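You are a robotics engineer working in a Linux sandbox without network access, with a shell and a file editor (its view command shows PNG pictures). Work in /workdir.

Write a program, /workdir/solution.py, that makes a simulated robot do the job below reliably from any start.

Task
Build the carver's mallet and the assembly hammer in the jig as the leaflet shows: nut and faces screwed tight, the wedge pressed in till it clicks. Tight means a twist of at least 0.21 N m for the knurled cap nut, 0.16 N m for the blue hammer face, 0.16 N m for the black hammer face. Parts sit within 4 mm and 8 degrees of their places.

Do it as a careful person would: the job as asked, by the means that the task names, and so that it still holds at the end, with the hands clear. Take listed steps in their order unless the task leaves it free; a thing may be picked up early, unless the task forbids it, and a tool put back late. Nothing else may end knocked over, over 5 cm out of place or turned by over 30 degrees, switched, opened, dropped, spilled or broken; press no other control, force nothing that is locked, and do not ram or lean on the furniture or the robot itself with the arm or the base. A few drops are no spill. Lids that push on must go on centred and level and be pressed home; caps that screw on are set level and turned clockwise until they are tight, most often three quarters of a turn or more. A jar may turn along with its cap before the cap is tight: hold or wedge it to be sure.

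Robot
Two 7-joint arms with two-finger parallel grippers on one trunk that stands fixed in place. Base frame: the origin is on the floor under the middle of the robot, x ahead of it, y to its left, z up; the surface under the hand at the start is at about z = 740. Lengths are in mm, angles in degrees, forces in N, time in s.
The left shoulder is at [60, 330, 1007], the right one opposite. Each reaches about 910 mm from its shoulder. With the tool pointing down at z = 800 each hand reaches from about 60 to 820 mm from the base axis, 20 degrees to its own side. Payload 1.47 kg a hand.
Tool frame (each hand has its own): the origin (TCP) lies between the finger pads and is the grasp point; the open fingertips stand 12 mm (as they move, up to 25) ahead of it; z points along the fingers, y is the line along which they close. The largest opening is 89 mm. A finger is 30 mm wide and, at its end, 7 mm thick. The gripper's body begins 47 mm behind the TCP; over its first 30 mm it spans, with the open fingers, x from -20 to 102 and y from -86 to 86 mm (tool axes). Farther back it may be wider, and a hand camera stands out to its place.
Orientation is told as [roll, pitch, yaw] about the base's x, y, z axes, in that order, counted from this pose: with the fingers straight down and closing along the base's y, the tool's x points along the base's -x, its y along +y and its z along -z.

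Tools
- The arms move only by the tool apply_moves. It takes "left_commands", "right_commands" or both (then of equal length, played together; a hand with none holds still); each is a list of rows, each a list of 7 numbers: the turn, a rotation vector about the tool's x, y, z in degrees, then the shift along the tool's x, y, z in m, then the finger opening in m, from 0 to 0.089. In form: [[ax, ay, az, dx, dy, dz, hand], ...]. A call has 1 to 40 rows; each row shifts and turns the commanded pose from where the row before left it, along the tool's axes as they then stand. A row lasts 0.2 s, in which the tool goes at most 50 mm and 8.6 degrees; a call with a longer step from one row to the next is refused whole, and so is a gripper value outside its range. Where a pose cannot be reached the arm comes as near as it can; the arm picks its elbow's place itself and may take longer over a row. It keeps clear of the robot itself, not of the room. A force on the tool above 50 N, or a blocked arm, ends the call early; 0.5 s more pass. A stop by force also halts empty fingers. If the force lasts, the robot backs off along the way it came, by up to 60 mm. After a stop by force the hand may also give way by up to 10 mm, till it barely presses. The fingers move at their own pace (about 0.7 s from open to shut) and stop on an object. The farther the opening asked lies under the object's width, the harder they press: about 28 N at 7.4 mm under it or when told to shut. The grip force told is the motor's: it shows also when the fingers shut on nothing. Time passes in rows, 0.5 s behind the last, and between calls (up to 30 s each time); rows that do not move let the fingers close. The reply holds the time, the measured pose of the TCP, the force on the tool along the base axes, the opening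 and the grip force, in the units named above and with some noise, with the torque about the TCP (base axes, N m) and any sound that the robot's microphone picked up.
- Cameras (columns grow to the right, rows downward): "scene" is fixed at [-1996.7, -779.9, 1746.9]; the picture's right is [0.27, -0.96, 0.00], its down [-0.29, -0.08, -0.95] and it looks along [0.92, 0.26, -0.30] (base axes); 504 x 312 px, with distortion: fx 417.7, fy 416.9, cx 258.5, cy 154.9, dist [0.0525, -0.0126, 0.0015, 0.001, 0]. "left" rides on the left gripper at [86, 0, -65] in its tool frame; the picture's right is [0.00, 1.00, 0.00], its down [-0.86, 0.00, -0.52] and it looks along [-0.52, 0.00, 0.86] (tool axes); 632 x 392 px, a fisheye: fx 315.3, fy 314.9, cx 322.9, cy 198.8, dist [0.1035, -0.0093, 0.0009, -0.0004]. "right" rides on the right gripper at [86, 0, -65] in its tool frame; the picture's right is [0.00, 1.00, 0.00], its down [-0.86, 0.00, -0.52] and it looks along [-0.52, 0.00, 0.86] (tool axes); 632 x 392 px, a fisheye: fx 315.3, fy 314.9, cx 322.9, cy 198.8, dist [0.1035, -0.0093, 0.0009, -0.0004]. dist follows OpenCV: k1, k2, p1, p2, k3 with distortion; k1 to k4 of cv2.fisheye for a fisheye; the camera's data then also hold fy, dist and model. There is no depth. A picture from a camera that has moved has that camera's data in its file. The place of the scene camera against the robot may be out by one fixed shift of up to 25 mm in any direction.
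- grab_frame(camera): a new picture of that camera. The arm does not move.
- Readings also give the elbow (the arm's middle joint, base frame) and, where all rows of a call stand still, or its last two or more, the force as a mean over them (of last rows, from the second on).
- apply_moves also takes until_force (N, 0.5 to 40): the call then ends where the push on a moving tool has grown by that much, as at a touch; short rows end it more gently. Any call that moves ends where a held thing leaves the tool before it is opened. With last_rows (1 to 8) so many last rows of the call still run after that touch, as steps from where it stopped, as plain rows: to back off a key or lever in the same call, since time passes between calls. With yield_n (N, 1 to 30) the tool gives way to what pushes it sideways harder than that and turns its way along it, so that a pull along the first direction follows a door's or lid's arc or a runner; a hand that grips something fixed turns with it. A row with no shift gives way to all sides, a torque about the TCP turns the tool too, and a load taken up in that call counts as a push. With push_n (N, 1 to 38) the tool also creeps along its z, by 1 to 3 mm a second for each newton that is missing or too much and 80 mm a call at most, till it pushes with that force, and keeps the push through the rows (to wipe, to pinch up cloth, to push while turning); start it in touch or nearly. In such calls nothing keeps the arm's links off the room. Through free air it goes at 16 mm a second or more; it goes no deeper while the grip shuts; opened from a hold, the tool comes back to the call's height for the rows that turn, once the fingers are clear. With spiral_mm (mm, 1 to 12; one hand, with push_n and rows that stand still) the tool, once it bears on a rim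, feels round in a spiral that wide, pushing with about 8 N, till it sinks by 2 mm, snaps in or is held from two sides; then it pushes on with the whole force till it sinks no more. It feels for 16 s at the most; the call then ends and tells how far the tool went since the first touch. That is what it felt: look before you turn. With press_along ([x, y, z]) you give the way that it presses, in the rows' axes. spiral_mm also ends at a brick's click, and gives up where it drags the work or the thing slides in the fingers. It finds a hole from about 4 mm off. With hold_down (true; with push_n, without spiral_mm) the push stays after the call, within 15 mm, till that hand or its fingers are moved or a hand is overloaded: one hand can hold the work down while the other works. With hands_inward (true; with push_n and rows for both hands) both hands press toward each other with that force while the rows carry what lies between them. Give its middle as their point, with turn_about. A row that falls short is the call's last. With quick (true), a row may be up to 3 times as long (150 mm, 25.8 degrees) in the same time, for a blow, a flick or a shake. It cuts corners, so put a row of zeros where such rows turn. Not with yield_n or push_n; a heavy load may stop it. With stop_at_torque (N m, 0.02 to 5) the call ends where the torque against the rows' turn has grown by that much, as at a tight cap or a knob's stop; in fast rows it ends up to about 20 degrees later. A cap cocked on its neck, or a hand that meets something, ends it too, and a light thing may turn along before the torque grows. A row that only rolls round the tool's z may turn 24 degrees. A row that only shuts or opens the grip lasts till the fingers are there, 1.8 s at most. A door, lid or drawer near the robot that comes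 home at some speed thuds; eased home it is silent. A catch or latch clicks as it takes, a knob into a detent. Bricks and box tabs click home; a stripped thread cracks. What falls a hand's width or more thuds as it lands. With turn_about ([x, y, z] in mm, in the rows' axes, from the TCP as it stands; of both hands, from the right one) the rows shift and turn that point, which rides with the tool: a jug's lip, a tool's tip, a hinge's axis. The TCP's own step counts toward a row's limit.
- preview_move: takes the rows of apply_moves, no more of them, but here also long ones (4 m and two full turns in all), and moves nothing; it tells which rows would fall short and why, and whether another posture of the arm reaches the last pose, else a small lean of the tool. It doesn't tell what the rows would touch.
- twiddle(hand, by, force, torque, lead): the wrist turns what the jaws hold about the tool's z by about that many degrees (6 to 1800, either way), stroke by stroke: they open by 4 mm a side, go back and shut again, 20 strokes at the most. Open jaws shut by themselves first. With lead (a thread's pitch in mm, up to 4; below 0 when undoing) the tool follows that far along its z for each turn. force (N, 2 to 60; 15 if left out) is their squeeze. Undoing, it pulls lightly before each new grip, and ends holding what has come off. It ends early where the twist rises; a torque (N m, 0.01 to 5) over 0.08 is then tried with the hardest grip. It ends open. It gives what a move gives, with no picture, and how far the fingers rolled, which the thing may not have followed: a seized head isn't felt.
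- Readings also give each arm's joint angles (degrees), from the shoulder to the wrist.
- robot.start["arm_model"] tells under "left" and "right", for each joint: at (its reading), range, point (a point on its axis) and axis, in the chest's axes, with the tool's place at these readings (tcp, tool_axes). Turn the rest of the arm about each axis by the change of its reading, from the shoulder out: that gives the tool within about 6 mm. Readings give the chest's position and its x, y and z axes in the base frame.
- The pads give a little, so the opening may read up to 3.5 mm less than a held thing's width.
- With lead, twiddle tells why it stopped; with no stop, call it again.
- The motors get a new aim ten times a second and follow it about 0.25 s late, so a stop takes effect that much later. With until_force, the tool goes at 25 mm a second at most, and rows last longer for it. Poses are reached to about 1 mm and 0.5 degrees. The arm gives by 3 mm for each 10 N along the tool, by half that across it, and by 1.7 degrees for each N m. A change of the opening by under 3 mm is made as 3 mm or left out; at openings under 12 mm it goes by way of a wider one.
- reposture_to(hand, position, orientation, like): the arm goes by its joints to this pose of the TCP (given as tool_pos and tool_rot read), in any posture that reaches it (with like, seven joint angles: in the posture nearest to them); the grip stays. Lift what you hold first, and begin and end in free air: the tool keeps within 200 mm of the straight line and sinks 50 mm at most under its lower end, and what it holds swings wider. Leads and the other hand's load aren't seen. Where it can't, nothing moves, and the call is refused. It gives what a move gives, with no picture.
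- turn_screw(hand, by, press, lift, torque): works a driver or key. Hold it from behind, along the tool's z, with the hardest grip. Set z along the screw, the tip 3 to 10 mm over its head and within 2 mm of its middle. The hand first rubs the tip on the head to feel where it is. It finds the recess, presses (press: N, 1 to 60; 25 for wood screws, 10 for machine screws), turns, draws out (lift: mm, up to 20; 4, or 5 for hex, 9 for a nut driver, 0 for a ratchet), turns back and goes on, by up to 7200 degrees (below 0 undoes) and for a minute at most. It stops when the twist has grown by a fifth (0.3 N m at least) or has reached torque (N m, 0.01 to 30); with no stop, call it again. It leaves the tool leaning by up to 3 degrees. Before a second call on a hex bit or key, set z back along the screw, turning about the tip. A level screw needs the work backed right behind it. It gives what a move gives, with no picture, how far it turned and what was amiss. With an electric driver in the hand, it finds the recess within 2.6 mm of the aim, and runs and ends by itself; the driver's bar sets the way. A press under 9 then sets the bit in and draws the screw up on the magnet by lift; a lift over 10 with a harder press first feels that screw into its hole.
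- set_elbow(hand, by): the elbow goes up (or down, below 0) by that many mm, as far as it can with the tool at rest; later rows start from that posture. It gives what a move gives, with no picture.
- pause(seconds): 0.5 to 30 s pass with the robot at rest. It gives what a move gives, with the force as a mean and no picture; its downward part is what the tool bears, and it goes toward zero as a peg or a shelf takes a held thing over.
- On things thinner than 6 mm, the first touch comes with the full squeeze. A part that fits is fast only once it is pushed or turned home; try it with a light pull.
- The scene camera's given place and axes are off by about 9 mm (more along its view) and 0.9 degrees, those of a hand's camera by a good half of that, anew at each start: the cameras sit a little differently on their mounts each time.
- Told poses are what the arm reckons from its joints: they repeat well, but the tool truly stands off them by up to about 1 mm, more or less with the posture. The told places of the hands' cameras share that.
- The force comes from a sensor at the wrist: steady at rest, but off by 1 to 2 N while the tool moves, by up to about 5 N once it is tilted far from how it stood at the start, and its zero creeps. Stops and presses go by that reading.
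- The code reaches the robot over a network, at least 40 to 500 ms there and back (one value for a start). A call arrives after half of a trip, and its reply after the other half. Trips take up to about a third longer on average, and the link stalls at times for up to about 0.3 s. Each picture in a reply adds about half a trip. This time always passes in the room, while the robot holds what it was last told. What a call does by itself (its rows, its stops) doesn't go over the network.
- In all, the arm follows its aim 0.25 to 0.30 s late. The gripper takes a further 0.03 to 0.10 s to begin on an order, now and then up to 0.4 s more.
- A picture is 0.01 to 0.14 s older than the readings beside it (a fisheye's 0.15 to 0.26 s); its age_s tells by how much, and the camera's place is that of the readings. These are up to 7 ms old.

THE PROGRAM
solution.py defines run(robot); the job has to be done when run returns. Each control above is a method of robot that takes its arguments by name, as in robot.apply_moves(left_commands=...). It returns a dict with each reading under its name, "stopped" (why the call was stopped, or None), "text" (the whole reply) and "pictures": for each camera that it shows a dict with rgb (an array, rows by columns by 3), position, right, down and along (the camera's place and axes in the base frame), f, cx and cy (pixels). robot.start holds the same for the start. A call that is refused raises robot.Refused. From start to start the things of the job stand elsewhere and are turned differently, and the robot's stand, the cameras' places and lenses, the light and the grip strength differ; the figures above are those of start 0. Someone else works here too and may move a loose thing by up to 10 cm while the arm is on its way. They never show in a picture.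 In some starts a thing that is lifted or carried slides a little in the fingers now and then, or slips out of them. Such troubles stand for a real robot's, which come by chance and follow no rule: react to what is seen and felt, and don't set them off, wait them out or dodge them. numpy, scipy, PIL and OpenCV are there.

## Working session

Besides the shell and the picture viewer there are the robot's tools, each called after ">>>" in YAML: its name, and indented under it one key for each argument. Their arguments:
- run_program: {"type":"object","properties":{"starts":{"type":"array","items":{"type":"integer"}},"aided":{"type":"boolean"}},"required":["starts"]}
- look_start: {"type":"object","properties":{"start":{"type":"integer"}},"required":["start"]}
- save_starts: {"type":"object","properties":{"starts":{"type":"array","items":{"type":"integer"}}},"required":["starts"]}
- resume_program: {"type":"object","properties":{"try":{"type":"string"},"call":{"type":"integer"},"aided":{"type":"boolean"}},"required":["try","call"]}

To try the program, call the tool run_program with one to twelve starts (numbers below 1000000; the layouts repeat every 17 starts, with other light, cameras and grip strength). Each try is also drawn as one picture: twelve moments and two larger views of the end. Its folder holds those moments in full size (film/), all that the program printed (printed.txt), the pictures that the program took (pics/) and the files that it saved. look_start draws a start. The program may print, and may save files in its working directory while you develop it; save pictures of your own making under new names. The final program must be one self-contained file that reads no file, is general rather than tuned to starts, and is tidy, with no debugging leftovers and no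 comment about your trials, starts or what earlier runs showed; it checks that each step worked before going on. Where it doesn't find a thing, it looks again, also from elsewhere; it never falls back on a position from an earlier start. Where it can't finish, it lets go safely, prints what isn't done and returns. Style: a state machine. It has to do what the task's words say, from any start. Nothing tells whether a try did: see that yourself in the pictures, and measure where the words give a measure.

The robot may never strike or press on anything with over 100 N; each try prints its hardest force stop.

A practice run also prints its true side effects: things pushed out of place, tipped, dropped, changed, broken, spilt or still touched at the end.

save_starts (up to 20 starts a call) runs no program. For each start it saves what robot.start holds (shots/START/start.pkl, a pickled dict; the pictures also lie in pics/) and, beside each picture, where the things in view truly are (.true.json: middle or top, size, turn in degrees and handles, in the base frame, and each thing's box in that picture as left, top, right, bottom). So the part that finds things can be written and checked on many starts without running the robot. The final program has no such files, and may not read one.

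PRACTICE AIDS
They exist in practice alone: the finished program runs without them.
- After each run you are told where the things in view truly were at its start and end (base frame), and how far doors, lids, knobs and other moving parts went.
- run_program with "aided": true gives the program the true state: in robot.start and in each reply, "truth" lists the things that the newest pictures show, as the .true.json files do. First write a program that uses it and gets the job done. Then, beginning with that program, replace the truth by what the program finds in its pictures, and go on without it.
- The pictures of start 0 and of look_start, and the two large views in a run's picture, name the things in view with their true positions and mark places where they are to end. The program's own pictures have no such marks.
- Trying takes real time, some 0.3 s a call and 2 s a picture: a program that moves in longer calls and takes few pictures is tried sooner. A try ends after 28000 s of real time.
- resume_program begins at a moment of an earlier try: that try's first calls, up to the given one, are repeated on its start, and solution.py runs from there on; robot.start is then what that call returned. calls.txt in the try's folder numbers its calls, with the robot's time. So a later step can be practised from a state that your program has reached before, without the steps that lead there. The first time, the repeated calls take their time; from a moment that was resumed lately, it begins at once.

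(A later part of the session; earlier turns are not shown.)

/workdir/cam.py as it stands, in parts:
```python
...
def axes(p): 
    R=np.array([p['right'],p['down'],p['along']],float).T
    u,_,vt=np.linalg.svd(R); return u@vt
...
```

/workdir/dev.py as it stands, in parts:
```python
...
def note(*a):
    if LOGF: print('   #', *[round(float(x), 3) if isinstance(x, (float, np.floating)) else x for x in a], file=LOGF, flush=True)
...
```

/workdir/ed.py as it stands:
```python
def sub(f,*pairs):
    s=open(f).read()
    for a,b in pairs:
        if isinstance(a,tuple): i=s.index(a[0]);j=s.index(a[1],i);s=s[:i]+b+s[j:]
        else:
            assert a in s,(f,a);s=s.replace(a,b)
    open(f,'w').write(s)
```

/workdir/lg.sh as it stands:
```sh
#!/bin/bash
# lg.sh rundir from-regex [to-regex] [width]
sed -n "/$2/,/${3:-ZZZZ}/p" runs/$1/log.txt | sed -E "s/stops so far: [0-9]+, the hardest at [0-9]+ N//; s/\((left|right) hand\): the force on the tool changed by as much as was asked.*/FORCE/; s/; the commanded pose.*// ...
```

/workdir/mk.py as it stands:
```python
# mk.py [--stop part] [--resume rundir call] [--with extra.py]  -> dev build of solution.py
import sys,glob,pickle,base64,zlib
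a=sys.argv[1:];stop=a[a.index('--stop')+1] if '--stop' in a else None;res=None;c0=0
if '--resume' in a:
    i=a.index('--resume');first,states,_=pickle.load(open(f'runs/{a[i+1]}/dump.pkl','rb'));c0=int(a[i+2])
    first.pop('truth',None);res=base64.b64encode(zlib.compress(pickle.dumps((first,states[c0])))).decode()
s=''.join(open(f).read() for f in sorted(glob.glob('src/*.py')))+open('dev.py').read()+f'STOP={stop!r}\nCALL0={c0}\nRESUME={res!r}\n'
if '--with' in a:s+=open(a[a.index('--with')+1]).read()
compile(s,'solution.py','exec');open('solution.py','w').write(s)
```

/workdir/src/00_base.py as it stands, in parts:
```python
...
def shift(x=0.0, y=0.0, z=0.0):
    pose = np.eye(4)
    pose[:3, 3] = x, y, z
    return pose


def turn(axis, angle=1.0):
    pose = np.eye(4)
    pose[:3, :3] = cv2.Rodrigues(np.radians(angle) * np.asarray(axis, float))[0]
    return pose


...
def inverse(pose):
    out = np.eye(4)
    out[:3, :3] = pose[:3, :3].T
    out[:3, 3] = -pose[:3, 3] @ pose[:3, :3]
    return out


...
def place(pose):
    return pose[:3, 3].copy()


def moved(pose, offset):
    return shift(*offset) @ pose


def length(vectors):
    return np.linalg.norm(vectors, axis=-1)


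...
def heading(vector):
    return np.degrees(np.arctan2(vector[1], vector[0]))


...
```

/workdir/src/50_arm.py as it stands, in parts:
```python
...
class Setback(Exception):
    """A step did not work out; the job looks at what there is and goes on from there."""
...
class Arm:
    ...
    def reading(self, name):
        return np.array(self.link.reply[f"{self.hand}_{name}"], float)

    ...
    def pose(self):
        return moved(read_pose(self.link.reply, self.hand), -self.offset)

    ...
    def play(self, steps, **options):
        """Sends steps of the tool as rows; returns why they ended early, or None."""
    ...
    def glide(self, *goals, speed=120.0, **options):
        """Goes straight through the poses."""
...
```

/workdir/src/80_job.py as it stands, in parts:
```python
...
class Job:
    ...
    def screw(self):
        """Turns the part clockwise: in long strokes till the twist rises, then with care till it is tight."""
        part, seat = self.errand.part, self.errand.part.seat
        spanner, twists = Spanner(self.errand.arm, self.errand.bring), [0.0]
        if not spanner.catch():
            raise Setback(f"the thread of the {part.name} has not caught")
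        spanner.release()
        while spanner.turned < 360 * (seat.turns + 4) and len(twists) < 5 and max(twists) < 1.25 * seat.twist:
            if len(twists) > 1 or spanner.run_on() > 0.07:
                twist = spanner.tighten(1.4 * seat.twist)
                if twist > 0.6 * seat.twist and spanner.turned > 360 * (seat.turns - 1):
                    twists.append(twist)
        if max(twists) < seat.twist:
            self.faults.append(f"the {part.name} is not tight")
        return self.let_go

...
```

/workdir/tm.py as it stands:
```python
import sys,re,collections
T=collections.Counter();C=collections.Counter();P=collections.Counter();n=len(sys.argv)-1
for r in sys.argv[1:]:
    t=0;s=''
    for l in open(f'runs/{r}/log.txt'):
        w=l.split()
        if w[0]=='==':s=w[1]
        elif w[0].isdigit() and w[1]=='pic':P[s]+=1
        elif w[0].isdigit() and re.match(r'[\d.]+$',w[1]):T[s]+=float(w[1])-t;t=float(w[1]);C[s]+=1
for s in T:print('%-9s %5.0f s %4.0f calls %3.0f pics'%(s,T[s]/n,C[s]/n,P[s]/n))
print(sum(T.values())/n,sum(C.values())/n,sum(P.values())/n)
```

```bash
cd /workdir; ./lg.sh 022_start46 "== insert" "== let_go" 150 | sed 's/{quick: \(.\)[a-z]*}/\1/; s/ q \[.*//' | head -130
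```

```text
== insert cap nut left tilt 25 after call 312 cpu 1
313 601.1 apply l 2 [671.7, -28.4, 1025.7] F [0.1, -0.4, -0.5] M [0.04, 0.05, 0.03] o 31.6 25.4 
314 603.1 apply l 6 {uf: 8, yield_n: 2} [671.6, -28.7, 1015.1] F [0.0, 0.1, 1.1] M [-0.02, 0.06, 0.0] o 31.6 25.5
 # left to go [ 0.11 -0.54 8.92]
== screw cap nut left tilt 25 after call 314 cpu 1
315 607.3 apply l 16 F [670.6, -30.5, 1015.0] F [-0.3, -0.5, 2.8] M [0.12, 0.05, -0.01] o 31.6 25.3
 # caught at [ 0.31 -0.24 6.31] [-0.52 -0.28 -0.01]
316 609.3 apply l 7 {uf: 5} [671.3, -30.6, 1015.2] F [0.0, -0.3, -1.6] M [0.06, 0.07, -0.02] o 31.6 25.3
317 610.6 apply l 1 [671.1, -30.6, 1015.3] F [0.3, -0.2, 0.5] M [0.07, 0.05, -0.02] o 41.2 0.1 
318 613.1 apply l 7 T [671.2, -28.5, 1008.3] F [0.1, 0.1, 0.3] M [-0.02, 0.04, 0.01] o 41.2 0.2
319 616.4 apply l 11 T [670.4, -30.5, 1009.1] F [0.9, -0.1, 0.5] M [0.16, -0.14, 0.0] o 31.9 16.6
320 617.8 apply l 1 [670.4, -30.4, 1009.2] F [0.2, -0.4, 0.4] M [0.09, 0.03, 0.0] o 41.2 0.0 
 # stroke [ 0.76 -0.09 0. ] 230.0
321 620.3 apply l 7 T [672.0, -28.3, 1008.6] F [-0.1, -0.1, 0.1] M [0.0, -0.01, 0.01] o 41.2 0.1
322 623.6 apply l 11 T [670.5, -30.9, 1008.3] F [-0.1, -0.5, 0.6] M [0.14, 0.01, 0.0] o 31.9 16.7
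323 625.0 apply l 1 [670.6, -30.8, 1008.8] F [0.2, -0.5, 0.4] M [0.09, 0.02, -0.01] o 41.2 0.0 
 # stroke [-0.26 0.15 0.01] 345.0
324 627.4 apply l 7 T [671.3, -28.7, 1008.4] F [0.0, 0.1, 0.2] M [-0.02, 0.02, 0.0] o 41.2 0.0
325 630.8 apply l 11 T [670.4, -30.8, 1009.9] F [-0.8, -1.2, 0.7] M [0.0, 0.0, 0.03] o 31.6 16.7
326 632.1 apply l 1 [670.2, -30.0, 1009.7] F [0.1, -0.2, 0.5] M [0.07, 0.02, 0.0] o 41.2 0.1 
 # stroke [-1.28 -0.41 0.03] 460.0
327 634.6 apply l 7 T [671.7, -28.2, 1008.1] F [0.0, 0.2, 0.1] M [-0.03, 0.0, -0.01] o 41.5 0.0
328 638.0 apply l 11 T [670.8, -30.5, 1008.4] F [-0.4, -0.3, 0.6] M [0.08, -0.02, 0.03] o 31.9 16.0
329 639.4 apply l 1 [670.6, -30.6, 1008.6] F [0.2, -0.3, 0.8] M [0.09, 0.04, -0.01] o 41.2 0.1 
 # stroke [-0.52 0.3 0.04] 575.0
330 641.8 apply l 7 T [671.5, -29.3, 1008.1] F [0.5, -0.3, -0.1] M [0.04, 0.09, 0.02] o 41.2 0.0
331 645.2 apply l 11 T [670.2, -30.9, 1009.0] F [0.5, -0.1, 0.7] M [0.15, -0.09, -0.01] o 31.9 16.7
332 646.5 apply l 1 [670.2, -30.9, 1009.1] F [0.2, -0.3, 0.7] M [0.09, 0.03, 0.0] o 41.2 0.0 
 # stroke [ 0.36 0.02 -0.01] 690.0
333 648.8 apply l 7 T [671.6, -28.8, 1009.8] F [0.0, 0.0, 0.4] M [-0.02, 0.01, 0.0] o 41.2 0.0
334 652.2 apply l 11 T [670.3, -31.1, 1009.2] F [0.5, 0.3, 0.6] M [0.12, -0.19, 0.01] o 31.6 16.4
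335 653.5 apply l 1 [670.3, -30.2, 1009.0] F [0.0, -0.3, 0.5] M [0.08, 0.0, 0.01] o 41.2 0.1 
 # stroke [0.73 0.27 0. ] 805.0
336 655.9 apply l 7 T [671.5, -29.0, 1009.8] F [-0.2, -0.3, 0.8] M [0.01, 0.04, 0.01] o 41.2 0.0
337 659.3 apply l 11 T [670.2, -31.1, 1009.3] F [-0.1, 0.0, 0.6] M [0.09, 0.06, -0.01] o 31.9 16.4
338 660.6 apply l 1 [670.2, -31.1, 1009.5] F [0.1, -0.2, 0.7] M [0.08, 0.02, 0.0] o 41.2 0.0 
 # stroke [-0.07 0.27 -0.01] 920.0
339 663.1 apply l 7 T [671.8, -28.8, 1008.3] F [0.0, 0.0, 0.4] M [-0.01, 0.03, 0.01] o 41.2 0.0
340 666.7 apply l 11 T [670.8, -30.7, 1008.9] F [-0.5, -0.1, 0.7] M [0.1, 0.0, 0.03] o 31.9 16.3
341 668.1 apply l 1 [670.2, -30.0, 1008.9] F [-0.2, -0.2, 0.6] M [0.06, -0.02, 0.02] o 41.2 0.0 
 # stroke [-0.21 0.24 0.01] 1035.0
342 670.5 apply l 7 T [671.5, -28.8, 1008.6] F [-0.1, 0.3, 0.1] M [-0.05, 0.01, -0.03] o 41.2 0.0
343 673.9 apply l 11 T [670.6, -31.4, 1008.9] F [-0.1, 0.5, 0.6] M [0.09, 0.0, 0.0] o 31.6 15.7
344 675.2 apply l 1 [670.3, -31.3, 1009.1] F [0.2, -0.1, 0.6] M [0.06, 0.03, -0.01] o 41.2 0.1 
 # stroke [0.04 0.67 0.01] 1150.0
345 677.7 apply l 7 T [671.7, -27.7, 1008.2] F [0.3, 0.5, 0.7] M [-0.07, 0.09, 0.0] o 41.2 0.0
346 681.1 apply l 11 T [670.3, -30.5, 1008.4] F [0.4, -0.2, 0.7] M [0.01, -0.05, 0.03] o 31.9 16.5
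347 682.4 apply l 1 [670.2, -30.4, 1008.5] F [0.0, -0.4, 0.5] M [0.09, 0.01, 0.01] o 41.2 0.1 
 # stroke [ 0.45 -0.03 0.02] 1265.0
348 685.0 apply l 7 T [671.3, -28.1, 1010.1] F [0.0, 0.3, 0.7] M [-0.06, 0.05, 0.0] o 41.2 0.1
349 688.3 apply l 11 T [670.6, -30.3, 1009.4] F [-0.1, 0.0, 0.7] M [0.11, -0.01, 0.03] o 31.9 16.0
350 689.7 apply l 1 [670.8, -30.3, 1009.4] F [0.0, -0.2, 0.6] M [0.07, 0.01, 0.01] o 41.2 0.0 
 # stroke [0.01 0.22 0.02] 1380.0
351 692.1 apply l 7 T [671.6, -28.1, 1008.6] F [-0.3, 0.1, 0.4] M [-0.03, 0.0, -0.01] o 41.2 0.1
352 695.5 apply l 11 T [670.1, -30.6, 1009.5] F [0.0, -0.4, 0.6] M [0.15, -0.01, -0.02] o 31.6 16.8
353 696.8 apply l 1 [670.1, -30.5, 1009.6] F [0.1, -0.3, 0.7] M [0.09, 0.02, 0.0] o 41.2 0.0 
 # stroke [-0.14 -0.04 -0.02] 1495.0
354 699.2 apply l 7 T [671.3, -27.6, 1008.1] F [-0.1, 0.3, -0.1] M [-0.02, -0.01, -0.01] o 41.5 0.0
355 703.0 apply l 11 T [670.9, -30.1, 1009.0] F [-0.4, 0.0, 0.7] M [0.09, -0.12, 0.04] o 31.9 16.6
356 704.3 apply l 1 [670.5, -29.2, 1008.9] F [0.0, -0.3, 0.8] M [0.1, 0.0, 0.02] o 41.2 0.0 
 # stroke [-0.19 0.46 0.02] 1610.0
357 706.9 apply l 7 T [671.5, -29.3, 1007.8] F [0.2, 0.5, 0.1] M [-0.07, 0.02, -0.01] o 41.2 0.1
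358 710.2 apply l 11 T [669.8, -31.1, 1008.5] F [0.6, 0.8, 0.9] M [0.12, 0.0, 0.0] o 31.9 16.1
359 711.6 apply l 1 [669.8, -31.1, 1008.6] F [-0.1, -0.4, 0.7] M [0.11, -0.01, 0.03] o 41.2 0.0 
 # stroke [ 1.21 0.69 -0.03] 1725.0
360 713.9 apply l 7 T [671.9, -28.1, 1009.5] F [-0.2, -0.2, 0.5] M [-0.02, -0.01, 0.0] o 41.5 0.1
361 717.2 apply l 11 T [670.6, -30.2, 1009.3] F [-0.1, -1.2, 0.4] M [0.03, -0.03, 0.04] o 31.6 16.0
362 718.6 apply l 1 [670.6, -30.1, 1009.4] F [0.0, -0.5, 0.5] M [0.09, 0.01, 0.01] o 41.2 0.0 
 # stroke [-0.44 -0.55 0.03] 1840.0
363 721.1 apply l 7 T [670.9, -27.7, 1008.1] F [0.0, -0.2, 0.2] M [0.02, 0.02, 0.02] o 41.2 0.1
364 724.4 apply l 11 T [670.1, -30.6, 1009.1] F [0.4, 0.5, 0.7] M [0.12, 0.03, -0.03] o 31.9 16.5
365 725.7 apply l 1 [670.6, -29.7, 1009.1] F [0.1, -0.4, 0.8] M [0.11, 0.02, 0.01] o 41.2 0.0 
 # stroke [ 0.71 0.63 -0.04] 1955.0
366 728.2 apply l 7 T [670.8, -28.9, 1008.5] F [-0.4, -0.1, 0.3] M [0.01, -0.02, -0.01] o 41.2 0.0
367 731.6 apply l 11 T [670.1, -30.4, 1008.7] F [0.0, 0.1, 0.6] M [0.13, 0.01, 0.03] o 31.6 16.6
368 732.9 apply l 1 [669.9, -30.4, 1008.8] F [0.1, -0.3, 0.7] M [0.08, 0.01, 0.0] o 41.2 0.1 
 # stroke [0.11 0.4 0.03] 2070.0
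369 735.4 apply l 7 T [671.4, -28.5, 1009.3] F [0.0, -0.3, 0.7] M [0.02, 0.04, 0.02] o 41.2 0.0
370 738.7 apply l 11 T [670.3, -30.5, 1009.7] F [0.0, 0.0, 0.7] M [0.11, 0.04, 0.12] o 31.9 17.2
371 740.1 apply l 1 [670.3, -29.7, 1010.0] F [0.0, -0.5, 0.5] M [0.11, 0.01, 0.02] o 41.2 0.0 
 # stroke [0.25 0.43 0.1 ] 2185.0
372 742.4 apply l 7 T [671.7, -29.3, 1009.0] F [-0.5, -0.7, 0.2] M [0.08, -0.03, 0.04] o 41.2 0.1
373 743.7 apply l 1 [671.7, -28.4, 1008.8] F [-0.2, 0.6, 0.6] M [-0.03, -0.04, -0.1] o 31.6 27.8 
374 745.1 apply l 2 F [671.7, -28.3, 1008.8] F [0.5, 0.7, 0.8] M [0.02, 0.07, 0.26] o 31.6 27.6 
375 746.4 apply l 2 F [671.6, -28.5, 1008.8] F [0.7, -0.2, 0.7] M [0.02, 0.03, 0.26] o 31.6 28.7 
376 747.8 apply l 2 F [671.6, -28.8, 1008.8] F [0.3, 0.7, 0.7] M [0.02, 0.01, 0.27] o 31.6 27.8 
377 749.1 apply l 2 F [671.4, -28.8, 1008.8] F [0.1, -0.3, 0.4] M [-0.02, -0.06, 0.26] o 31.6 27.8 
378 750.4 apply l 2 F [671.6, -28.9, 1008.8] F [0.4, -0.5, 0.6] M [-0.02, 0.0, 0.35] o 31.9 27.9 
 # twists [0. 0.22 0.22 0.23 0.22 0.31] turned 2205.0 [ 0.09 -0.63 0.35]
379 751.8 apply l 1 [671.4, -28.9, 1008.8] F [0.1, -0.4, 0.4] M [0.04, 0.04, 0.03] o 41.2 0.0 
== let_go cap nut left tilt 25 after call 379 cpu 1
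```

```bash
cd /workdir && grep -B12 "twists \[0.63" runs/021_start47/log.txt | cut -c1-175; grep -B12 "twists \[0.16 0.21 0.28" runs/021_start49/log.txt | cut -c1-175
```

```text
727 1286.1 apply l 12  [526.9, 55.3, 966.0] F [-0.6, 0.4, -0.3] M [-0.06, -0.02, 0.05] o 55.2 0.0 q [-11  23  17 122  90  82 156]
728 1287.2 apply l 1  [527.0, 55.4, 966.3] F [-0.4, 0.6, 0.1] M [-0.1, -0.01, 0.03] o 45.2 24.8 
729 1290.8 apply l 13 {'stop_at_torque': 0.16} [526.2, 55.3, 967.3] F [0.9, 2.3, -0.3] M [-0.18, 0.02, -0.06] o 45.2 24.7 q [-11  23  17 122  89  82  81]
730 1291.9 apply l 1  [526.1, 53.2, 966.9] F [-0.8, 0.1, -0.6] M [-0.11, -0.02, 0.06] o 55.2 0.0 
731 1295.0 apply l 12  [525.7, 55.2, 966.6] F [-0.4, 0.2, -0.6] M [-0.1, -0.03, 0.02] o 55.2 0.1 q [-11  23  17 122  90  82 156]
732 1296.0 apply l 1  [526.4, 55.6, 966.4] F [0.1, 0.6, 0.6] M [-0.09, -0.03, 0.05] o 45.6 25.8 
733 1300.1 apply l 13 {'stop_at_torque': 0.16} [526.6, 55.8, 966.9] F [-0.6, 5.5, 2.3] M [-0.14, 0.72, 0.01] o 45.2 24.3 q [-12  23  17 122  90  82  82]
734 1301.2 apply l 1  [525.4, 54.1, 966.9] F [-0.4, 0.1, -0.4] M [-0.08, -0.02, 0.02] o 56.0 0.2 
735 1304.3 apply l 12  [526.4, 54.1, 965.9] F [-0.4, 0.7, -0.4] M [-0.07, -0.02, 0.01] o 56.0 0.0 q [-11  23  17 122  90  82 156]
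736 1305.3 apply l 1  [526.6, 54.5, 966.1] F [-0.2, 1.0, 1.9] M [-0.09, -0.02, 0.05] o 46.0 23.9 
737 1306.2 apply l 1  [526.6, 55.3, 966.1] F [0.2, 2.2, 1.4] M [-0.08, 0.63, 0.12] o 45.6 23.7 
738 1307.3 apply l 1  [526.3, 54.1, 966.0] F [-0.5, 0.4, -0.3] M [-0.06, -0.02, 0.04] o 55.6 0.2 
   # twists [0.63] -0.019 -0.019 turned 1474.734
726 1279.1 apply l 19 {'stop_at_torque': 0.16} [524.9, 3.5, 967.2] F [2.3, 1.6, -0.2] M [-0.13, 0.0, -0.08] o 46.0 25.1 q [ -15   57   31   96 -101  -67  -97]
727 1280.2 apply l 1  [524.5, 1.7, 967.6] F [0.5, -0.7, -0.1] M [-0.03, -0.02, -0.07] o 55.8 0.0 
728 1284.4 apply l 18  [525.4, 3.7, 966.8] F [0.3, -0.9, -0.2] M [-0.06, -0.02, -0.03] o 55.8 0.1 q [-10  55  24  96 -96 -71  17]
729 1285.4 apply l 1  [525.5, 3.9, 966.8] F [1.0, -0.5, -0.1] M [-0.04, -0.01, -0.04] o 46.0 25.1 
730 1288.7 apply l 19 {'stop_at_torque': 0.16} [525.1, 3.3, 966.8] F [0.7, 0.4, -0.1] M [0.01, -0.16, -0.01] o 46.0 25.3 q [-11  55  25  96 -97 -70 -23] stopped in row 8 (left
731 1289.7 apply l 1  [525.1, 3.3, 966.7] F [0.4, -0.8, -0.3] M [-0.06, -0.02, -0.05] o 55.8 0.1 
732 1291.8 apply l 7  [525.4, 3.3, 967.0] F [0.3, -0.6, -0.1] M [-0.04, -0.02, -0.04] o 55.8 0.1 q [ -9  54  23  96 -96 -71  17]
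733 1292.8 apply l 1  [525.2, 3.5, 966.9] F [-0.3, -0.2, -0.4] M [-0.06, -0.01, -0.09] o 45.6 25.3 
734 1293.6 apply l 1  [524.4, 3.7, 966.5] F [-0.1, -0.2, 0.0] M [0.1, 0.16, -0.25] o 45.6 24.7 
735 1295.3 apply l 1  [525.5, 3.6, 967.3] F [-2.1, -1.2, -1.2] M [0.13, 0.21, -0.21] o 45.6 24.5 
736 1296.1 apply l 1  [525.5, 3.5, 967.5] F [-2.8, -1.3, -1.2] M [0.11, 0.28, -0.29] o 45.6 24.8 
737 1297.9 apply l 1  [525.3, 3.6, 967.3] F [0.1, -0.5, -0.2] M [-0.04, -0.02, -0.01] o 55.8 0.1 
   # twists [0.16 0.21 0.28] -0.02 -0.02 turned 1420.204
```

```bash
cd /workdir && cat > src/55_spanner.py <<'EOF'
class Spanner:
    """A hand that turns its load on a thread. Angles count clockwise from the start of a stroke."""

    def __init__(self, arm, reach):
        self.arm, self.reach = arm, reach
        self.axis = reach.pose @ shift(z=2.5)
        self.stroke = reach.stroke - 5
        self.to_go = 360.0 * arm.load.seat.turns
        self.idle_twists = []

    @property
    def angle(self):
        return 100 - heading((inverse(self.axis) @ self.arm.pose @ self.arm.load_pose @ turn(Z, 100))[:, 0])

    def wrench(self):
        """The two sideways forces and the twist that the wrist feels, in the thread's axes."""
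        force, lever = self.arm.reading("contact_force"), (place(self.arm.pose) - place(self.axis)) / 1000
        moment = self.arm.reading("moment") + np.cross(lever, force)
        return np.r_[force @ self.axis[:3, :2], moment @ self.axis[:3, 2]]

    def swing(self, angle, pace, *first_steps, **options):
        count, load, start = int(abs(angle) / pace) + 1, self.arm.load_pose, self.angle
        step = load @ turn(Z, -angle / count) @ inverse(load)
        stopped = self.arm.play([*first_steps] + [step] * count, quick=pace > 8, **options)
        if stopped and "torque" not in stopped:
            raise Setback(f"the hand was stopped as it turned: {stopped}")
        self.to_go -= max(self.angle - start, 0)

    def catch(self):
        """Starts the thread under a slight push, and tries with a light pull whether it holds."""
        load = self.arm.load_pose
        self.swing(self.stroke, 8, load @ shift(z=-1.5) @ inverse(load))
        note("caught at", place(inverse(self.axis) @ self.arm.pose @ load), self.wrench())
        return bool(self.arm.glide(moved(self.arm.pose, 12 * self.axis[:3, 2]), speed=10, until_force=5))

    def release(self):
        """Opens the fingers; returns the wrench that went with them."""
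        held = self.wrench()
        self.arm.grip(self.reach.opening)
        return held - self.wrench()

    def go_back(self):
        arm, grip = self.arm, self.reach.grip
        arm.load_pose = inverse(grip.pose)
        self.swing(-self.angle, 23, inverse(arm.pose) @ self.axis @ turn(Z, -self.angle) @ grip.pose)
        self.idle_twists.append(self.wrench()[2])

    def run_on(self):
        """A stroke with a light grip; returns whether it got stiff. A sideways force tells where the axis truly is."""
        self.go_back()
        self.arm.asked = self.reach.grip.width - 4.5
        pace = 8 if self.to_go < self.stroke + 60 else 23 if self.reach.grip.pose[2, 2] < -0.999 else 12
        self.swing(self.stroke, pace, np.eye(4), stop_at_torque=0.18)
        if self.arm.opening < self.arm.asked + 2:
            raise Setback(f"the {self.arm.load.name} is not on its thread")
        strain = self.release()
        self.axis = self.axis @ shift(*np.clip(0.15 * strain[:2], -1, 1))
        note("stroke", strain, self.angle, self.to_go)
        return strain[2] > 0.07 or self.angle < self.stroke - 10

    def tighten(self, enough):
        """Small steps with the hardest grip, till the twist is enough or the fingers slide; returns the twist."""
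        self.go_back()
        self.arm.grip(0)
        felt = []
        while len(felt) < 2 or (len(felt) < 11 and 0.08 < max(felt) < enough):
            self.swing(4.0, 8)
            felt.append(self.wrench()[2] - np.median(self.idle_twists))
        note("twists", np.array(felt), "to go", self.to_go, self.wrench())
        return max(felt) if length(self.release()[:2]) < 10 else 0.0


EOF
cat > e1.py <<'EOF'
from ed import sub
sub('src/80_job.py',
(("        while spanner.turned <","        if max(twists) < seat"),"""        for _ in range(80):
            if len(twists) > 1 or spanner.run_on():
                twist = spanner.tighten(1.45 * seat.twist)
                if twist > 0.6 * seat.twist and spanner.to_go < 300:
                    twists.append(twist)
            if max(twists) > 1.25 * seat.twist or len(twists) > 4 or spanner.to_go < -1500:
                break
"""))
EOF
python3 e1.py; python3 mk.py --resume 021_start47 549
```

```text
(no output)
```

```bash
cd /workdir
python3 mk.py
```

```text
(no output)
```

>>> run_program:
  starts: [50,51,52,53,56,57]
  aided: true

```text
start 50: the program ran to its end; ended at 1024 s after 633 calls; force stops 0; side effects: none; picture: runs/023_start50/film.png
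truly, at the start (base frame, mm): round mallet handle middle [444.0, 178.0, 770.0], turned -80.0 degrees; brass cone middle [529.0, 346.0, 747.0], turned 35.0 degrees; brown head ring middle [502.0, 447.0, 746.0], turned -46.0 degrees; cream head ring middle [595.0, 260.0, 749.0], turned -96.0 degrees; red head ring middle [387.0, 372.0, 745.0], turned 11.0 degrees; yellow head ring middle [308.0, 387.0, 749.0], turned 93.0 degrees; black head ring middle [358.0, 478.0, 745.0], turned 152.0 degrees; orange head ring middle [378.0, 265.0, 748.0], turned -97.0 degrees; brass disc middle [335.0, 3.0, 744.0], turned -98.0 degrees; oval hammer handle middle [455.0, -194.0, 767.0], turned -88.0 degrees; oval steel collar middle [361.0, -83.0, 746.0], turned -38.0 degrees; banded hammer head middle [484.0, -308.0, 762.0], turned 31.0 degrees; knurled cap nut middle [640.0, 183.0, 750.0], turned -178.0 degrees; red wedge middle [651.0, -401.0, 747.0], turned 121.0 degrees; blue hammer face middle [485.0, -426.0, 752.0], turned 89.0 degrees; black hammer face middle [583.0, -318.0, 752.0], turned -115.0 degrees
truly, at the end (base frame, mm): round mallet handle middle [570.0, 70.0, 869.0], turned 126.0 degrees; brass cone middle [569.0, 71.0, 877.0], turned -130.0 degrees; brown head ring middle [569.0, 71.0, 890.0], turned 134.0 degrees; cream head ring middle [570.0, 71.0, 905.0], turned -140.0 degrees; red head ring middle [570.0, 70.0, 919.0], turned -170.0 degrees; yellow head ring middle [570.0, 70.0, 933.0], turned 123.0 degrees; black head ring middle [569.0, 70.0, 947.0], turned 151.0 degrees; orange head ring middle [570.0, 71.0, 960.0], turned -68.0 degrees; oval hammer handle middle [475.0, -70.0, 870.0], turned -88.0 degrees; oval steel collar middle [391.0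, -48.0, 746.0], turned -40.0 degrees; banded hammer head middle [484.0, -308.0, 762.0], turned 31.0 degrees; knurled cap nut middle [570.0, 70.0, 986.0], turned -127.0 degrees; red wedge middle [651.0, -401.0, 747.0], turned 121.0 degrees; blue hammer face middle [485.0, -426.0, 752.0], turned 89.0 degrees; black hammer face middle [583.0, -318.0, 752.0], turned -115.0 degrees; slotted block middle [370.0, -300.0, 752.0], turned -90.0 degrees
Setback: the left arm was stopped on its way: stopped in row 1 (left hand): the held thing left the tool; the commanded pose is now the measured one.
Setback: the right arm was stopped on its way: stopped in row 1 (right hand): the held thing left the tool; the commanded pose is now the measured one.
Setback: the collar is not where it was.
Setback: the collar is not where it was.
Setback: the collar is not where it was.
Setback: the collar is not where it was.
Setback: the collar is not where it was.
Setback: the collar is not where it was.
Not done: the collar is not in its place; the hammer head is not in its place; the wedge is not in its place; the black face is not in its place; the blue face is not in its place.

start 51: the program ran to its end; ended at 1395 s after 711 calls; force stops 0; side effects: none; picture: runs/023_start51/film.png
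truly, at the start (base frame, mm): round mallet handle middle [575.0, 132.0, 770.0], turned -84.0 degrees; brass cone middle [655.0, 282.0, 747.0], turned -17.0 degrees; brown head ring middle [472.0, 303.0, 746.0], turned 63.0 degrees; cream head ring middle [747.0, 55.0, 749.0], turned -97.0 degrees; red head ring middle [555.0, 351.0, 745.0], turned -122.0 degrees; yellow head ring middle [818.0, -15.0, 749.0], turned -93.0 degrees; black head ring middle [560.0, 265.0, 745.0], turned -100.0 degrees; orange head ring middle [455.0, -34.0, 748.0], turned -78.0 degrees; brass disc middle [422.0, 165.0, 744.0], turned -103.0 degrees; oval hammer handle middle [607.0, -241.0, 767.0], turned -93.0 degrees; oval steel collar middle [459.0, -139.0, 746.0], turned -64.0 degrees; banded hammer head middle [590.0, -366.0, 762.0], turned 3.0 degrees; knurled cap nut middle [439.0, -232.0, 750.0], turned -155.0 degrees; red wedge middle [679.0, -449.0, 747.0], turned -144.0 degrees; blue hammer face middle [805.0, -273.0, 752.0], turned -109.0 degrees; black hammer face middle [673.0, -357.0, 752.0], turned -87.0 degrees
truly, at the end (base frame, mm): round mallet handle middle [670.0, 21.0, 869.0], turned 152.0 degrees; brown head ring middle [670.0, 21.0, 890.0], turned 89.0 degrees; cream head ring middle [670.0, 21.0, 905.0], turned -146.0 degrees; red head ring middle [670.0, 20.0, 919.0], turned -126.0 degrees; yellow head ring middle [670.0, 20.0, 933.0], turned -66.0 degrees; black head ring middle [670.0, 20.0, 947.0], turned -104.0 degrees; orange head ring middle [670.0, 21.0, 960.0], turned -51.0 degrees; brass disc middle [670.0, 21.0, 972.0], turned -167.0 degrees; oval hammer handle middle [575.0, -120.0, 870.0], turned -89.0 degrees; oval steel collar middle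 [575.0, -121.0, 938.0], turned 90.0 degrees; banded hammer head middle [575.0, -120.0, 966.0], turned 65.0 degrees; red wedge middle [575.0, -120.0, 986.0], turned 90.0 degrees; blue hammer face middle [575.0, -176.0, 966.0], turned 0.0 degrees; black hammer face middle [575.0, -63.0, 966.0], turned 180.0 degrees; slotted block middle [470.0, -350.0, 752.0], turned -90.0 degrees
Both tools are built.

start 52: the program ran to its end; ended at 1232 s after 712 calls; force stops 0; side effects: none; picture: runs/023_start52/film.png
truly, at the start (base frame, mm): round mallet handle middle [488.0, 25.0, 770.0], turned -94.0 degrees; brass cone middle [356.0, 304.0, 747.0], turned -122.0 degrees; brown head ring middle [353.0, 229.0, 746.0], turned 8.0 degrees; cream head ring middle [671.0, 96.0, 749.0], turned 150.0 degrees; red head ring middle [317.0, -2.0, 745.0], turned -108.0 degrees; yellow head ring middle [715.0, -85.0, 749.0], turned -133.0 degrees; black head ring middle [475.0, 227.0, 745.0], turned -149.0 degrees; orange head ring middle [423.0, 124.0, 748.0], turned -62.0 degrees; brass disc middle [533.0, 105.0, 744.0], turned -72.0 degrees; oval hammer handle middle [526.0, -362.0, 767.0], turned -90.0 degrees; oval steel collar middle [354.0, -302.0, 746.0], turned 69.0 degrees; banded hammer head middle [466.0, -465.0, 762.0], turned 26.0 degrees; knurled cap nut middle [345.0, 149.0, 750.0], turned 120.0 degrees; red wedge middle [373.0, -129.0, 747.0], turned -11.0 degrees; blue hammer face middle [557.0, -598.0, 752.0], turned -174.0 degrees; black hammer face middle [623.0, -443.0, 752.0], turned -62.0 degrees
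truly, at the end (base frame, mm): round mallet handle middle [570.0, -80.0, 869.0], turned 139.0 degrees; brass cone middle [570.0, -80.0, 877.0], turned 115.0 degrees; brown head ring middle [570.0, -80.0, 890.0], turned 49.0 degrees; cream head ring middle [570.0, -80.0, 905.0], turned 117.0 degrees; red head ring middle [570.0, -79.0, 919.0], turned -156.0 degrees; yellow head ring middle [570.0, -80.0, 933.0], turned -136.0 degrees; black head ring middle [570.0, -80.0, 947.0], turned -135.0 degrees; orange head ring middle [570.0, -80.0, 960.0], turned -36.0 degrees; brass disc middle [570.0, -79.0, 972.0], turned -74.0 degrees; oval hammer handle middle [475.0, -220.0, 870.0], turned 92.0 degrees; banded hammer head middle [474.0, -220.0, 966.0], turned -1.0 degrees; knurled cap nut middle [570.0, -80.0, 986.0], turned 151.0 degrees; red wedge middle [475.0, -220.0, 986.0], turned -87.0 degrees; blue hammer face middle [475.0, -277.0, 966.0], turned -180.0 degrees; black hammer face middle [474.0, -164.0, 966.0], turned 0.0 degrees; slotted block middle [370.0, -450.0, 752.0], turned -90.0 degrees
Setback: the brass disc is not in the fingers.
Setback: the wedge has slid in the fingers.
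Both tools are built.

start 53: the program ran to its end; ended at 588 s after 333 calls; force stops 0; side effects: none; picture: runs/023_start53/film.png
truly, at the start (base frame, mm): round mallet handle middle [589.0, 70.0, 770.0], turned -91.0 degrees; brass cone middle [426.0, 125.0, 747.0], turned -73.0 degrees; brown head ring middle [648.0, 256.0, 746.0], turned 54.0 degrees; cream head ring middle [643.0, 147.0, 749.0], turned 114.0 degrees; red head ring middle [435.0, 244.0, 745.0], turned 136.0 degrees; yellow head ring middle [823.0, -40.0, 749.0], turned -145.0 degrees; black head ring middle [473.0, 340.0, 745.0], turned -93.0 degrees; orange head ring middle [543.0, 248.0, 748.0], turned -168.0 degrees; brass disc middle [429.0, -30.0, 744.0], turned 125.0 degrees; oval hammer handle middle [516.0, -276.0, 767.0], turned -86.0 degrees; oval steel collar middle [424.0, -179.0, 746.0], turned 129.0 degrees; banded hammer head middle [562.0, -422.0, 762.0], turned 42.0 degrees; knurled cap nut middle [794.0, -119.0, 750.0], turned -165.0 degrees; red wedge middle [672.0, -518.0, 747.0], turned -109.0 degrees; blue hammer face middle [869.0, -235.0, 752.0], turned -49.0 degrees; black hammer face middle [675.0, -291.0, 752.0], turned -94.0 degrees
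truly, at the end (base frame, mm): round mallet handle middle [670.0, -30.0, 869.0], turned -69.0 degrees; brass cone middle [670.0, -30.0, 877.0], turned -28.0 degrees; brown head ring middle [670.0, -30.0, 890.0], turned 24.0 degrees; cream head ring middle [670.0, -30.0, 905.0], turned 114.0 degrees; yellow head ring middle [670.0, -30.0, 933.0], turned -130.0 degrees; orange head ring middle [670.0, -30.0, 959.0], turned -153.0 degrees; brass disc middle [670.0, -30.0, 971.0], turned 110.0 degrees; oval hammer handle middle [575.0, -170.0, 870.0], turned -88.0 degrees; oval steel collar middle [424.0, -179.0, 746.0], turned 129.0 degrees; banded hammer head middle [562.0, -422.0, 762.0], turned 42.0 degrees; knurled cap nut middle [860.0, -88.0, 750.0], turned -176.0 degrees; red wedge middle [672.0, -518.0, 747.0], turned -109.0 degrees; blue hammer face middle [869.0, -235.0, 752.0], turned -49.0 degrees; black hammer face middle [675.0, -291.0, 752.0], turned -94.0 degrees; slotted block middle [470.0, -400.0, 752.0], turned -90.0 degrees
Setback: the cap nut is not in the fingers.
Setback: no hand can bring the cap nut to its place.
Setback: no hand can bring the cap nut to its place.
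Setback: no hand can bring the cap nut to its place.
Setback: no hand can bring the cap nut to its place.
Setback: no hand can bring the cap nut to its place.
Setback: no hand can bring the cap nut to its place.
Not done: the cap nut is not in its place; the collar is not in its place; the hammer head is not in its place; the wedge is not in its place; the black face is not in its place; the blue face is not in its place.

start 56: the program ran to its end; ended at 1269 s after 860 calls; force stops 0; side effects: hammer wedge on the floor; picture: runs/023_start56/film.png
truly, at the start (base frame, mm): round mallet handle middle [481.0, 111.0, 770.0], turned -80.0 degrees; brass cone middle [396.0, 439.0, 747.0], turned 175.0 degrees; brown head ring middle [578.0, 393.0, 746.0], turned -138.0 degrees; cream head ring middle [680.0, 359.0, 749.0], turned -54.0 degrees; red head ring middle [353.0, 305.0, 745.0], turned -33.0 degrees; yellow head ring middle [505.0, 216.0, 749.0], turned -103.0 degrees; black head ring middle [526.0, 312.0, 745.0], turned -3.0 degrees; orange head ring middle [443.0, 350.0, 748.0], turned 8.0 degrees; brass disc middle [658.0, 125.0, 744.0], turned 78.0 degrees; oval hammer handle middle [648.0, -236.0, 767.0], turned -91.0 degrees; oval steel collar middle [793.0, -58.0, 746.0], turned -50.0 degrees; banded hammer head middle [504.0, -374.0, 762.0], turned 42.0 degrees; knurled cap nut middle [368.0, 227.0, 750.0], turned -74.0 degrees; red wedge middle [619.0, -403.0, 747.0], turned 145.0 degrees; blue hammer face middle [697.0, -411.0, 752.0], turned 127.0 degrees; black hammer face middle [585.0, -322.0, 752.0], turned -91.0 degrees
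truly, at the end (base frame, mm): round mallet handle middle [620.0, 21.0, 869.0], turned 152.0 degrees; brass cone middle [620.0, 21.0, 877.0], turned -174.0 degrees; brown head ring middle [620.0, 21.0, 890.0], turned 158.0 degrees; cream head ring middle [620.0, 21.0, 905.0], turned -87.0 degrees; red head ring middle [620.0, 21.0, 919.0], turned -142.0 degrees; yellow head ring middle [620.0, 21.0, 933.0], turned -166.0 degrees; black head ring middle [620.0, 20.0, 947.0], turned 8.0 degrees; orange head ring middle [620.0, 21.0, 960.0], turned -86.0 degrees; brass disc middle [620.0, 21.0, 972.0], turned 76.0 degrees; oval hammer handle middle [525.0, -120.0, 870.0], turned -88.0 degrees; banded hammer head middle [525.0, -120.0, 966.0], turned 46.0 degrees; knurled cap nut middle [620.0, 21.0, 986.0], turned 11.0 degrees; blue hammer face middle [697.0, -411.0, 752.0], turned 127.0 degrees; black hammer face middle [585.0, -322.0, 752.0], turned -91.0 degrees; slotted block middle [419.0, -350.0, 752.0], turned -91.0 degrees
Setback: the hammer head is not in the fingers.
Setback: the fingers met something on the way to the hammer head.
Setback: the wedge is not where it was.
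Setback: the right arm was stopped on its way: stopped in row 17 (right hand): the held thing left the tool; the commanded pose is now the measured one.
Setback: the wedge is not in sight.
Setback: the wedge is not in sight.
Setback: the wedge is not in sight.
Setback: the wedge is not in sight.
Setback: the wedge is not in sight.
Not done: the wedge is not in its place; the black face is not in its place; the blue face is not in its place.

start 57: the program ran to its end; ended at 1137 s after 709 calls; force stops 0; side effects: none; picture: runs/023_start57/film.png
truly, at the start (base frame, mm): round mallet handle middle [527.0, 227.0, 770.0], turned -88.0 degrees; brass cone middle [546.0, 299.0, 747.0], turned -17.0 degrees; brown head ring middle [583.0, 418.0, 746.0], turned 160.0 degrees; cream head ring middle [428.0, 408.0, 749.0], turned 2.0 degrees; red head ring middle [427.0, 320.0, 745.0], turned 176.0 degrees; yellow head ring middle [711.0, 87.0, 749.0], turned -3.0 degrees; black head ring middle [741.0, 185.0, 745.0], turned -27.0 degrees; orange head ring middle [672.0, 440.0, 748.0], turned -168.0 degrees; brass disc middle [365.0, 128.0, 744.0], turned -8.0 degrees; oval hammer handle middle [585.0, -148.0, 767.0], turned -93.0 degrees; oval steel collar middle [406.0, -83.0, 746.0], turned 33.0 degrees; banded hammer head middle [531.0, -280.0, 762.0], turned 43.0 degrees; knurled cap nut middle [417.0, 50.0, 750.0], turned -44.0 degrees; red wedge middle [430.0, -151.0, 747.0], turned -97.0 degrees; blue hammer face middle [604.0, -413.0, 752.0], turned 86.0 degrees; black hammer face middle [650.0, -267.0, 752.0], turned -114.0 degrees
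truly, at the end (base frame, mm): round mallet handle middle [620.0, 120.0, 869.0], turned 153.0 degrees; brass cone middle [620.0, 121.0, 877.0], turned -66.0 degrees; brown head ring middle [620.0, 121.0, 890.0], turned 36.0 degrees; cream head ring middle [620.0, 120.0, 905.0], turned -46.0 degrees; red head ring middle [620.0, 120.0, 919.0], turned -142.0 degrees; yellow head ring middle [620.0, 120.0, 933.0], turned 84.0 degrees; black head ring middle [621.0, 120.0, 947.0], turned -30.0 degrees; orange head ring middle [621.0, 120.0, 960.0], turned 155.0 degrees; brass disc middle [620.0, 120.0, 972.0], turned -57.0 degrees; oval hammer handle middle [525.0, -20.0, 870.0], turned -89.0 degrees; banded hammer head middle [525.0, -20.0, 966.0], turned -172.0 degrees; knurled cap nut middle [620.0, 120.0, 986.0], turned 63.0 degrees; red wedge middle [525.0, -20.0, 986.0], turned 90.0 degrees; blue hammer face middle [525.0, -76.0, 966.0], turned 180.0 degrees; black hammer face middle [525.0, 37.0, 966.0], turned 180.0 degrees; slotted block middle [420.0, -250.0, 752.0], turned -90.0 degrees
Setback: the orange ring is not in the fingers.
Both tools are built.
```

```bash
cd /workdir; ls -la --time-style=full-iso runs/023_start*/log.txt | awk '{print $7,$9}'; python3 tm.py $(ls runs | grep ^023); cat > ev.sh <<'EOF'
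#!/bin/bash
# ev.sh runprefix : events per run
for d in runs/$1*; do echo "--- $d"; awk '/^== /{s=$2" "$3" "$4; if(n>2)print "attempts",p,n; n=0} /left to go/{n++;p=s} /in hand/{h=$0} /SLID/{print s,h} /twists|SETBACK|lean|pressed|REFUSED|Traceback|Error/{print s,$0} /heard/{sub(/ .*heard/," heard");print s,$0}' $d/log.txt | sed -E 's/ +/ /g; s/# //' | cut -c1-170 | head -${2:-30}; done
EOF
chmod +x ev.sh; ./ev.sh 023
```

```text
06:26:14.722938762 runs/023_start50/log.txt
06:43:05.703636696 runs/023_start51/log.txt
06:37:13.749729509 runs/023_start52/log.txt
06:12:17.834903464 runs/023_start53/log.txt
06:34:51.666960566 runs/023_start56/log.txt
06:34:12.466958913 runs/023_start57/log.txt
survey      133 s   79 calls  14 pics
approach    250 s  118 calls  17 pics
take        100 s   47 calls   0 pics
bring       147 s   72 calls  15 pics
insert       69 s   29 calls   0 pics
let_go       58 s   46 calls  16 pics
search      101 s   67 calls  13 pics
steady       34 s   19 calls   3 pics
screw       181 s   92 calls   0 pics
finish       18 s    7 calls   0 pics
put_down      7 s    3 calls   0 pics
press         8 s    2 calls   0 pics
recover       1 s    1 calls   0 pics
1107.4000000000003 582.6666666666666 77.0
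--- runs/023_start50
attempts insert mallet handle 3
attempts insert hammer handle 3
bring cream ring SETBACK the left arm was stopped on its way: stopped in row 1 (left hand): the held thing left the tool; the commanded pose is now the measured one
screw cap nut twists [0.16 0.17 0.19 0.21 0.18 0.22 0.23 0.22 0.24 0.2 0.14] to go -54.398 [-0.3 0.75 0.16]
screw cap nut twists [0.27 0.26 0.26 0.23 0.13 0.2 0.23 0.23 0.27 0.24 0.18] to go -97.998 [-0.37 0.21 0.2 ]
bring collar right SETBACK the right arm was stopped on its way: stopped in row 1 (right hand): the held thing left the tool; the commanded pose is now the measured one
approach collar right SETBACK the collar is not where it was
approach collar right SETBACK the collar is not where it was
approach collar right SETBACK the collar is not where it was
approach collar right SETBACK the collar is not where it was
approach collar left SETBACK the collar is not where it was
approach collar right SETBACK the collar is not where it was
--- runs/023_start51
bring cream ring in hand [-2.37 -0.07 1.52] [-0.05 -4.84 -0.03] 0.689
attempts insert mallet handle 3
screw cap nut twists [0.1 0.16 0.14 0.15 0.17 0.21 0.2 0.26 0.25 0.28 0.24] to go -45.237 [0.08 0.53 0.21]
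press wedge right 516 heard: snap
press wedge right pressed [2.36 0.8 0.04]
steady black face lean [-0.19 -0.44 0.24] [ 0.17 -0.08 0.06] 0.753
screw black face twists [0.22 0.29] to go 3.089 [ 3.23 -3.59 0.33]
steady blue face lean [0.5 0.36 0.52] [-0.15 0.06 -0.28] 0.669
screw blue face twists [0.23 0.3 ] to go 4.7 [-0.57 0.14 0.38]
--- runs/023_start52
bring brown ring in hand [ 3.59 -0.08 -2.94] [0.12 0.34 0.11] 0.77
take brass disc SETBACK the brass disc is not in the fingers
screw cap nut twists [0.11 0.13 0.18 0.16 0.18 0.23 0.26 0.24 0.2 0.14 0.23] to go -30.504 [0.27 0.07 0.22]
screw cap nut twists [0.26 0.27 0.23 0.15 0.2 0.27 0.25 0.18 0.19 0.26 0.2 ] to go -73.804 [0.52 0.51 0.2 ]
bring collar right in hand [-1.56 0.34 1.51] [-0.3 -3.56 -0.31] 0.706
bring wedge right in hand [-7.78 0.27 1.87] [-0.04 0.51 -0.04] 0.833
bring wedge right SETBACK the wedge has slid in the fingers
press wedge right 529 heard: snap
press wedge right pressed [ 4.45 0.92 -0.35]
steady black face lean [ 0.1 -0.52 0.47] [ 0.2 -0.08 0.05] 0.665
screw black face twists [0.28 0.3 ] to go 3.69 [1.43 0.07 0.31]
steady blue face lean [0.01 0.15 0.71] [-0.05 -0.04 0.11] 0.665
screw blue face twists [0.27 0.3 ] to go 1.302 [-0.22 0.01 0.29]
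--- runs/023_start53
bring brass disc in hand [ 2.5 0.24 -1.27] [-0.04 1.15 -0.05] 0.775
take cap nut SETBACK the cap nut is not in the fingers
choose after call SETBACK no hand can bring the cap nut to its place
choose after call SETBACK no hand can bring the cap nut to its place
choose after call SETBACK no hand can bring the cap nut to its place
choose after call SETBACK no hand can bring the cap nut to its place
choose after call SETBACK no hand can bring the cap nut to its place
choose after call SETBACK no hand can bring the cap nut to its place
--- runs/023_start56
bring mallet handle in hand [-0.7 -0.25 2.67] [-0.01 3.21 0.01] 0.756
bring black ring in hand [-1.34 -0.31 1.43] [ 0.03 -4.41 0.03] 0.869
screw cap nut twists [0.21 0.19 0.18 0.26 0.24 0.28 0.26 0.27 0.19 0.13 0.21] to go -53.329 [-0.39 1.24 0.2 ]
take hammer head SETBACK the hammer head is not in the fingers
take hammer head SETBACK the fingers met something on the way to the hammer head
approach wedge right SETBACK the wedge is not where it was
bring wedge right 540 heard: thud stopped in row 17 (right hand): the held thing left the tool; the commanded pose is now the measured one
bring wedge right SETBACK the right arm was stopped on its way: stopped in row 17 (right hand): the held thing left the tool; the commanded pose is now the measured one
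search wedge right 541 heard: thud
search wedge right SETBACK the wedge is not in sight
search wedge right SETBACK the wedge is not in sight
search wedge right SETBACK the wedge is not in sight
search wedge right SETBACK the wedge is not in sight
search wedge right SETBACK the wedge is not in sight
--- runs/023_start57
bring brown ring in hand [ 1.93 0.37 -1.81] [0.01 1.77 0.03] 0.831
take orange ring SETBACK the orange ring is not in the fingers
screw cap nut twists [0.21 0.2 0.22 0.23 0.29 0.22 0.27 0.29 0.3 0.34] to go -52.699 [0.68 0.18 0.34]
press wedge left 501 heard: snap
press wedge left pressed [ 2.13 -2.07 -0.36]
bring black face in hand [-0.49 0.07 6.36] [0.02 0.54 0. ] 0.883
steady black face lean [ 0.37 -0.01 0.5 ] [ 0.09 0.02 -0.11] 0.716
screw black face twists [0.24 0.27] to go 4.291 [3.32 5.93 0.26]
bring blue face in hand [0.36 0.02 3.85] [ 0.05 -0.18 -0. ] 0.878
steady blue face lean [ 1.43 -0.14 0.53] [-0.11 0.31 -0.16] 0.76
screw blue face twists [0.26 0.29] to go 4.405 [-0.96 1.94 0.19]
```

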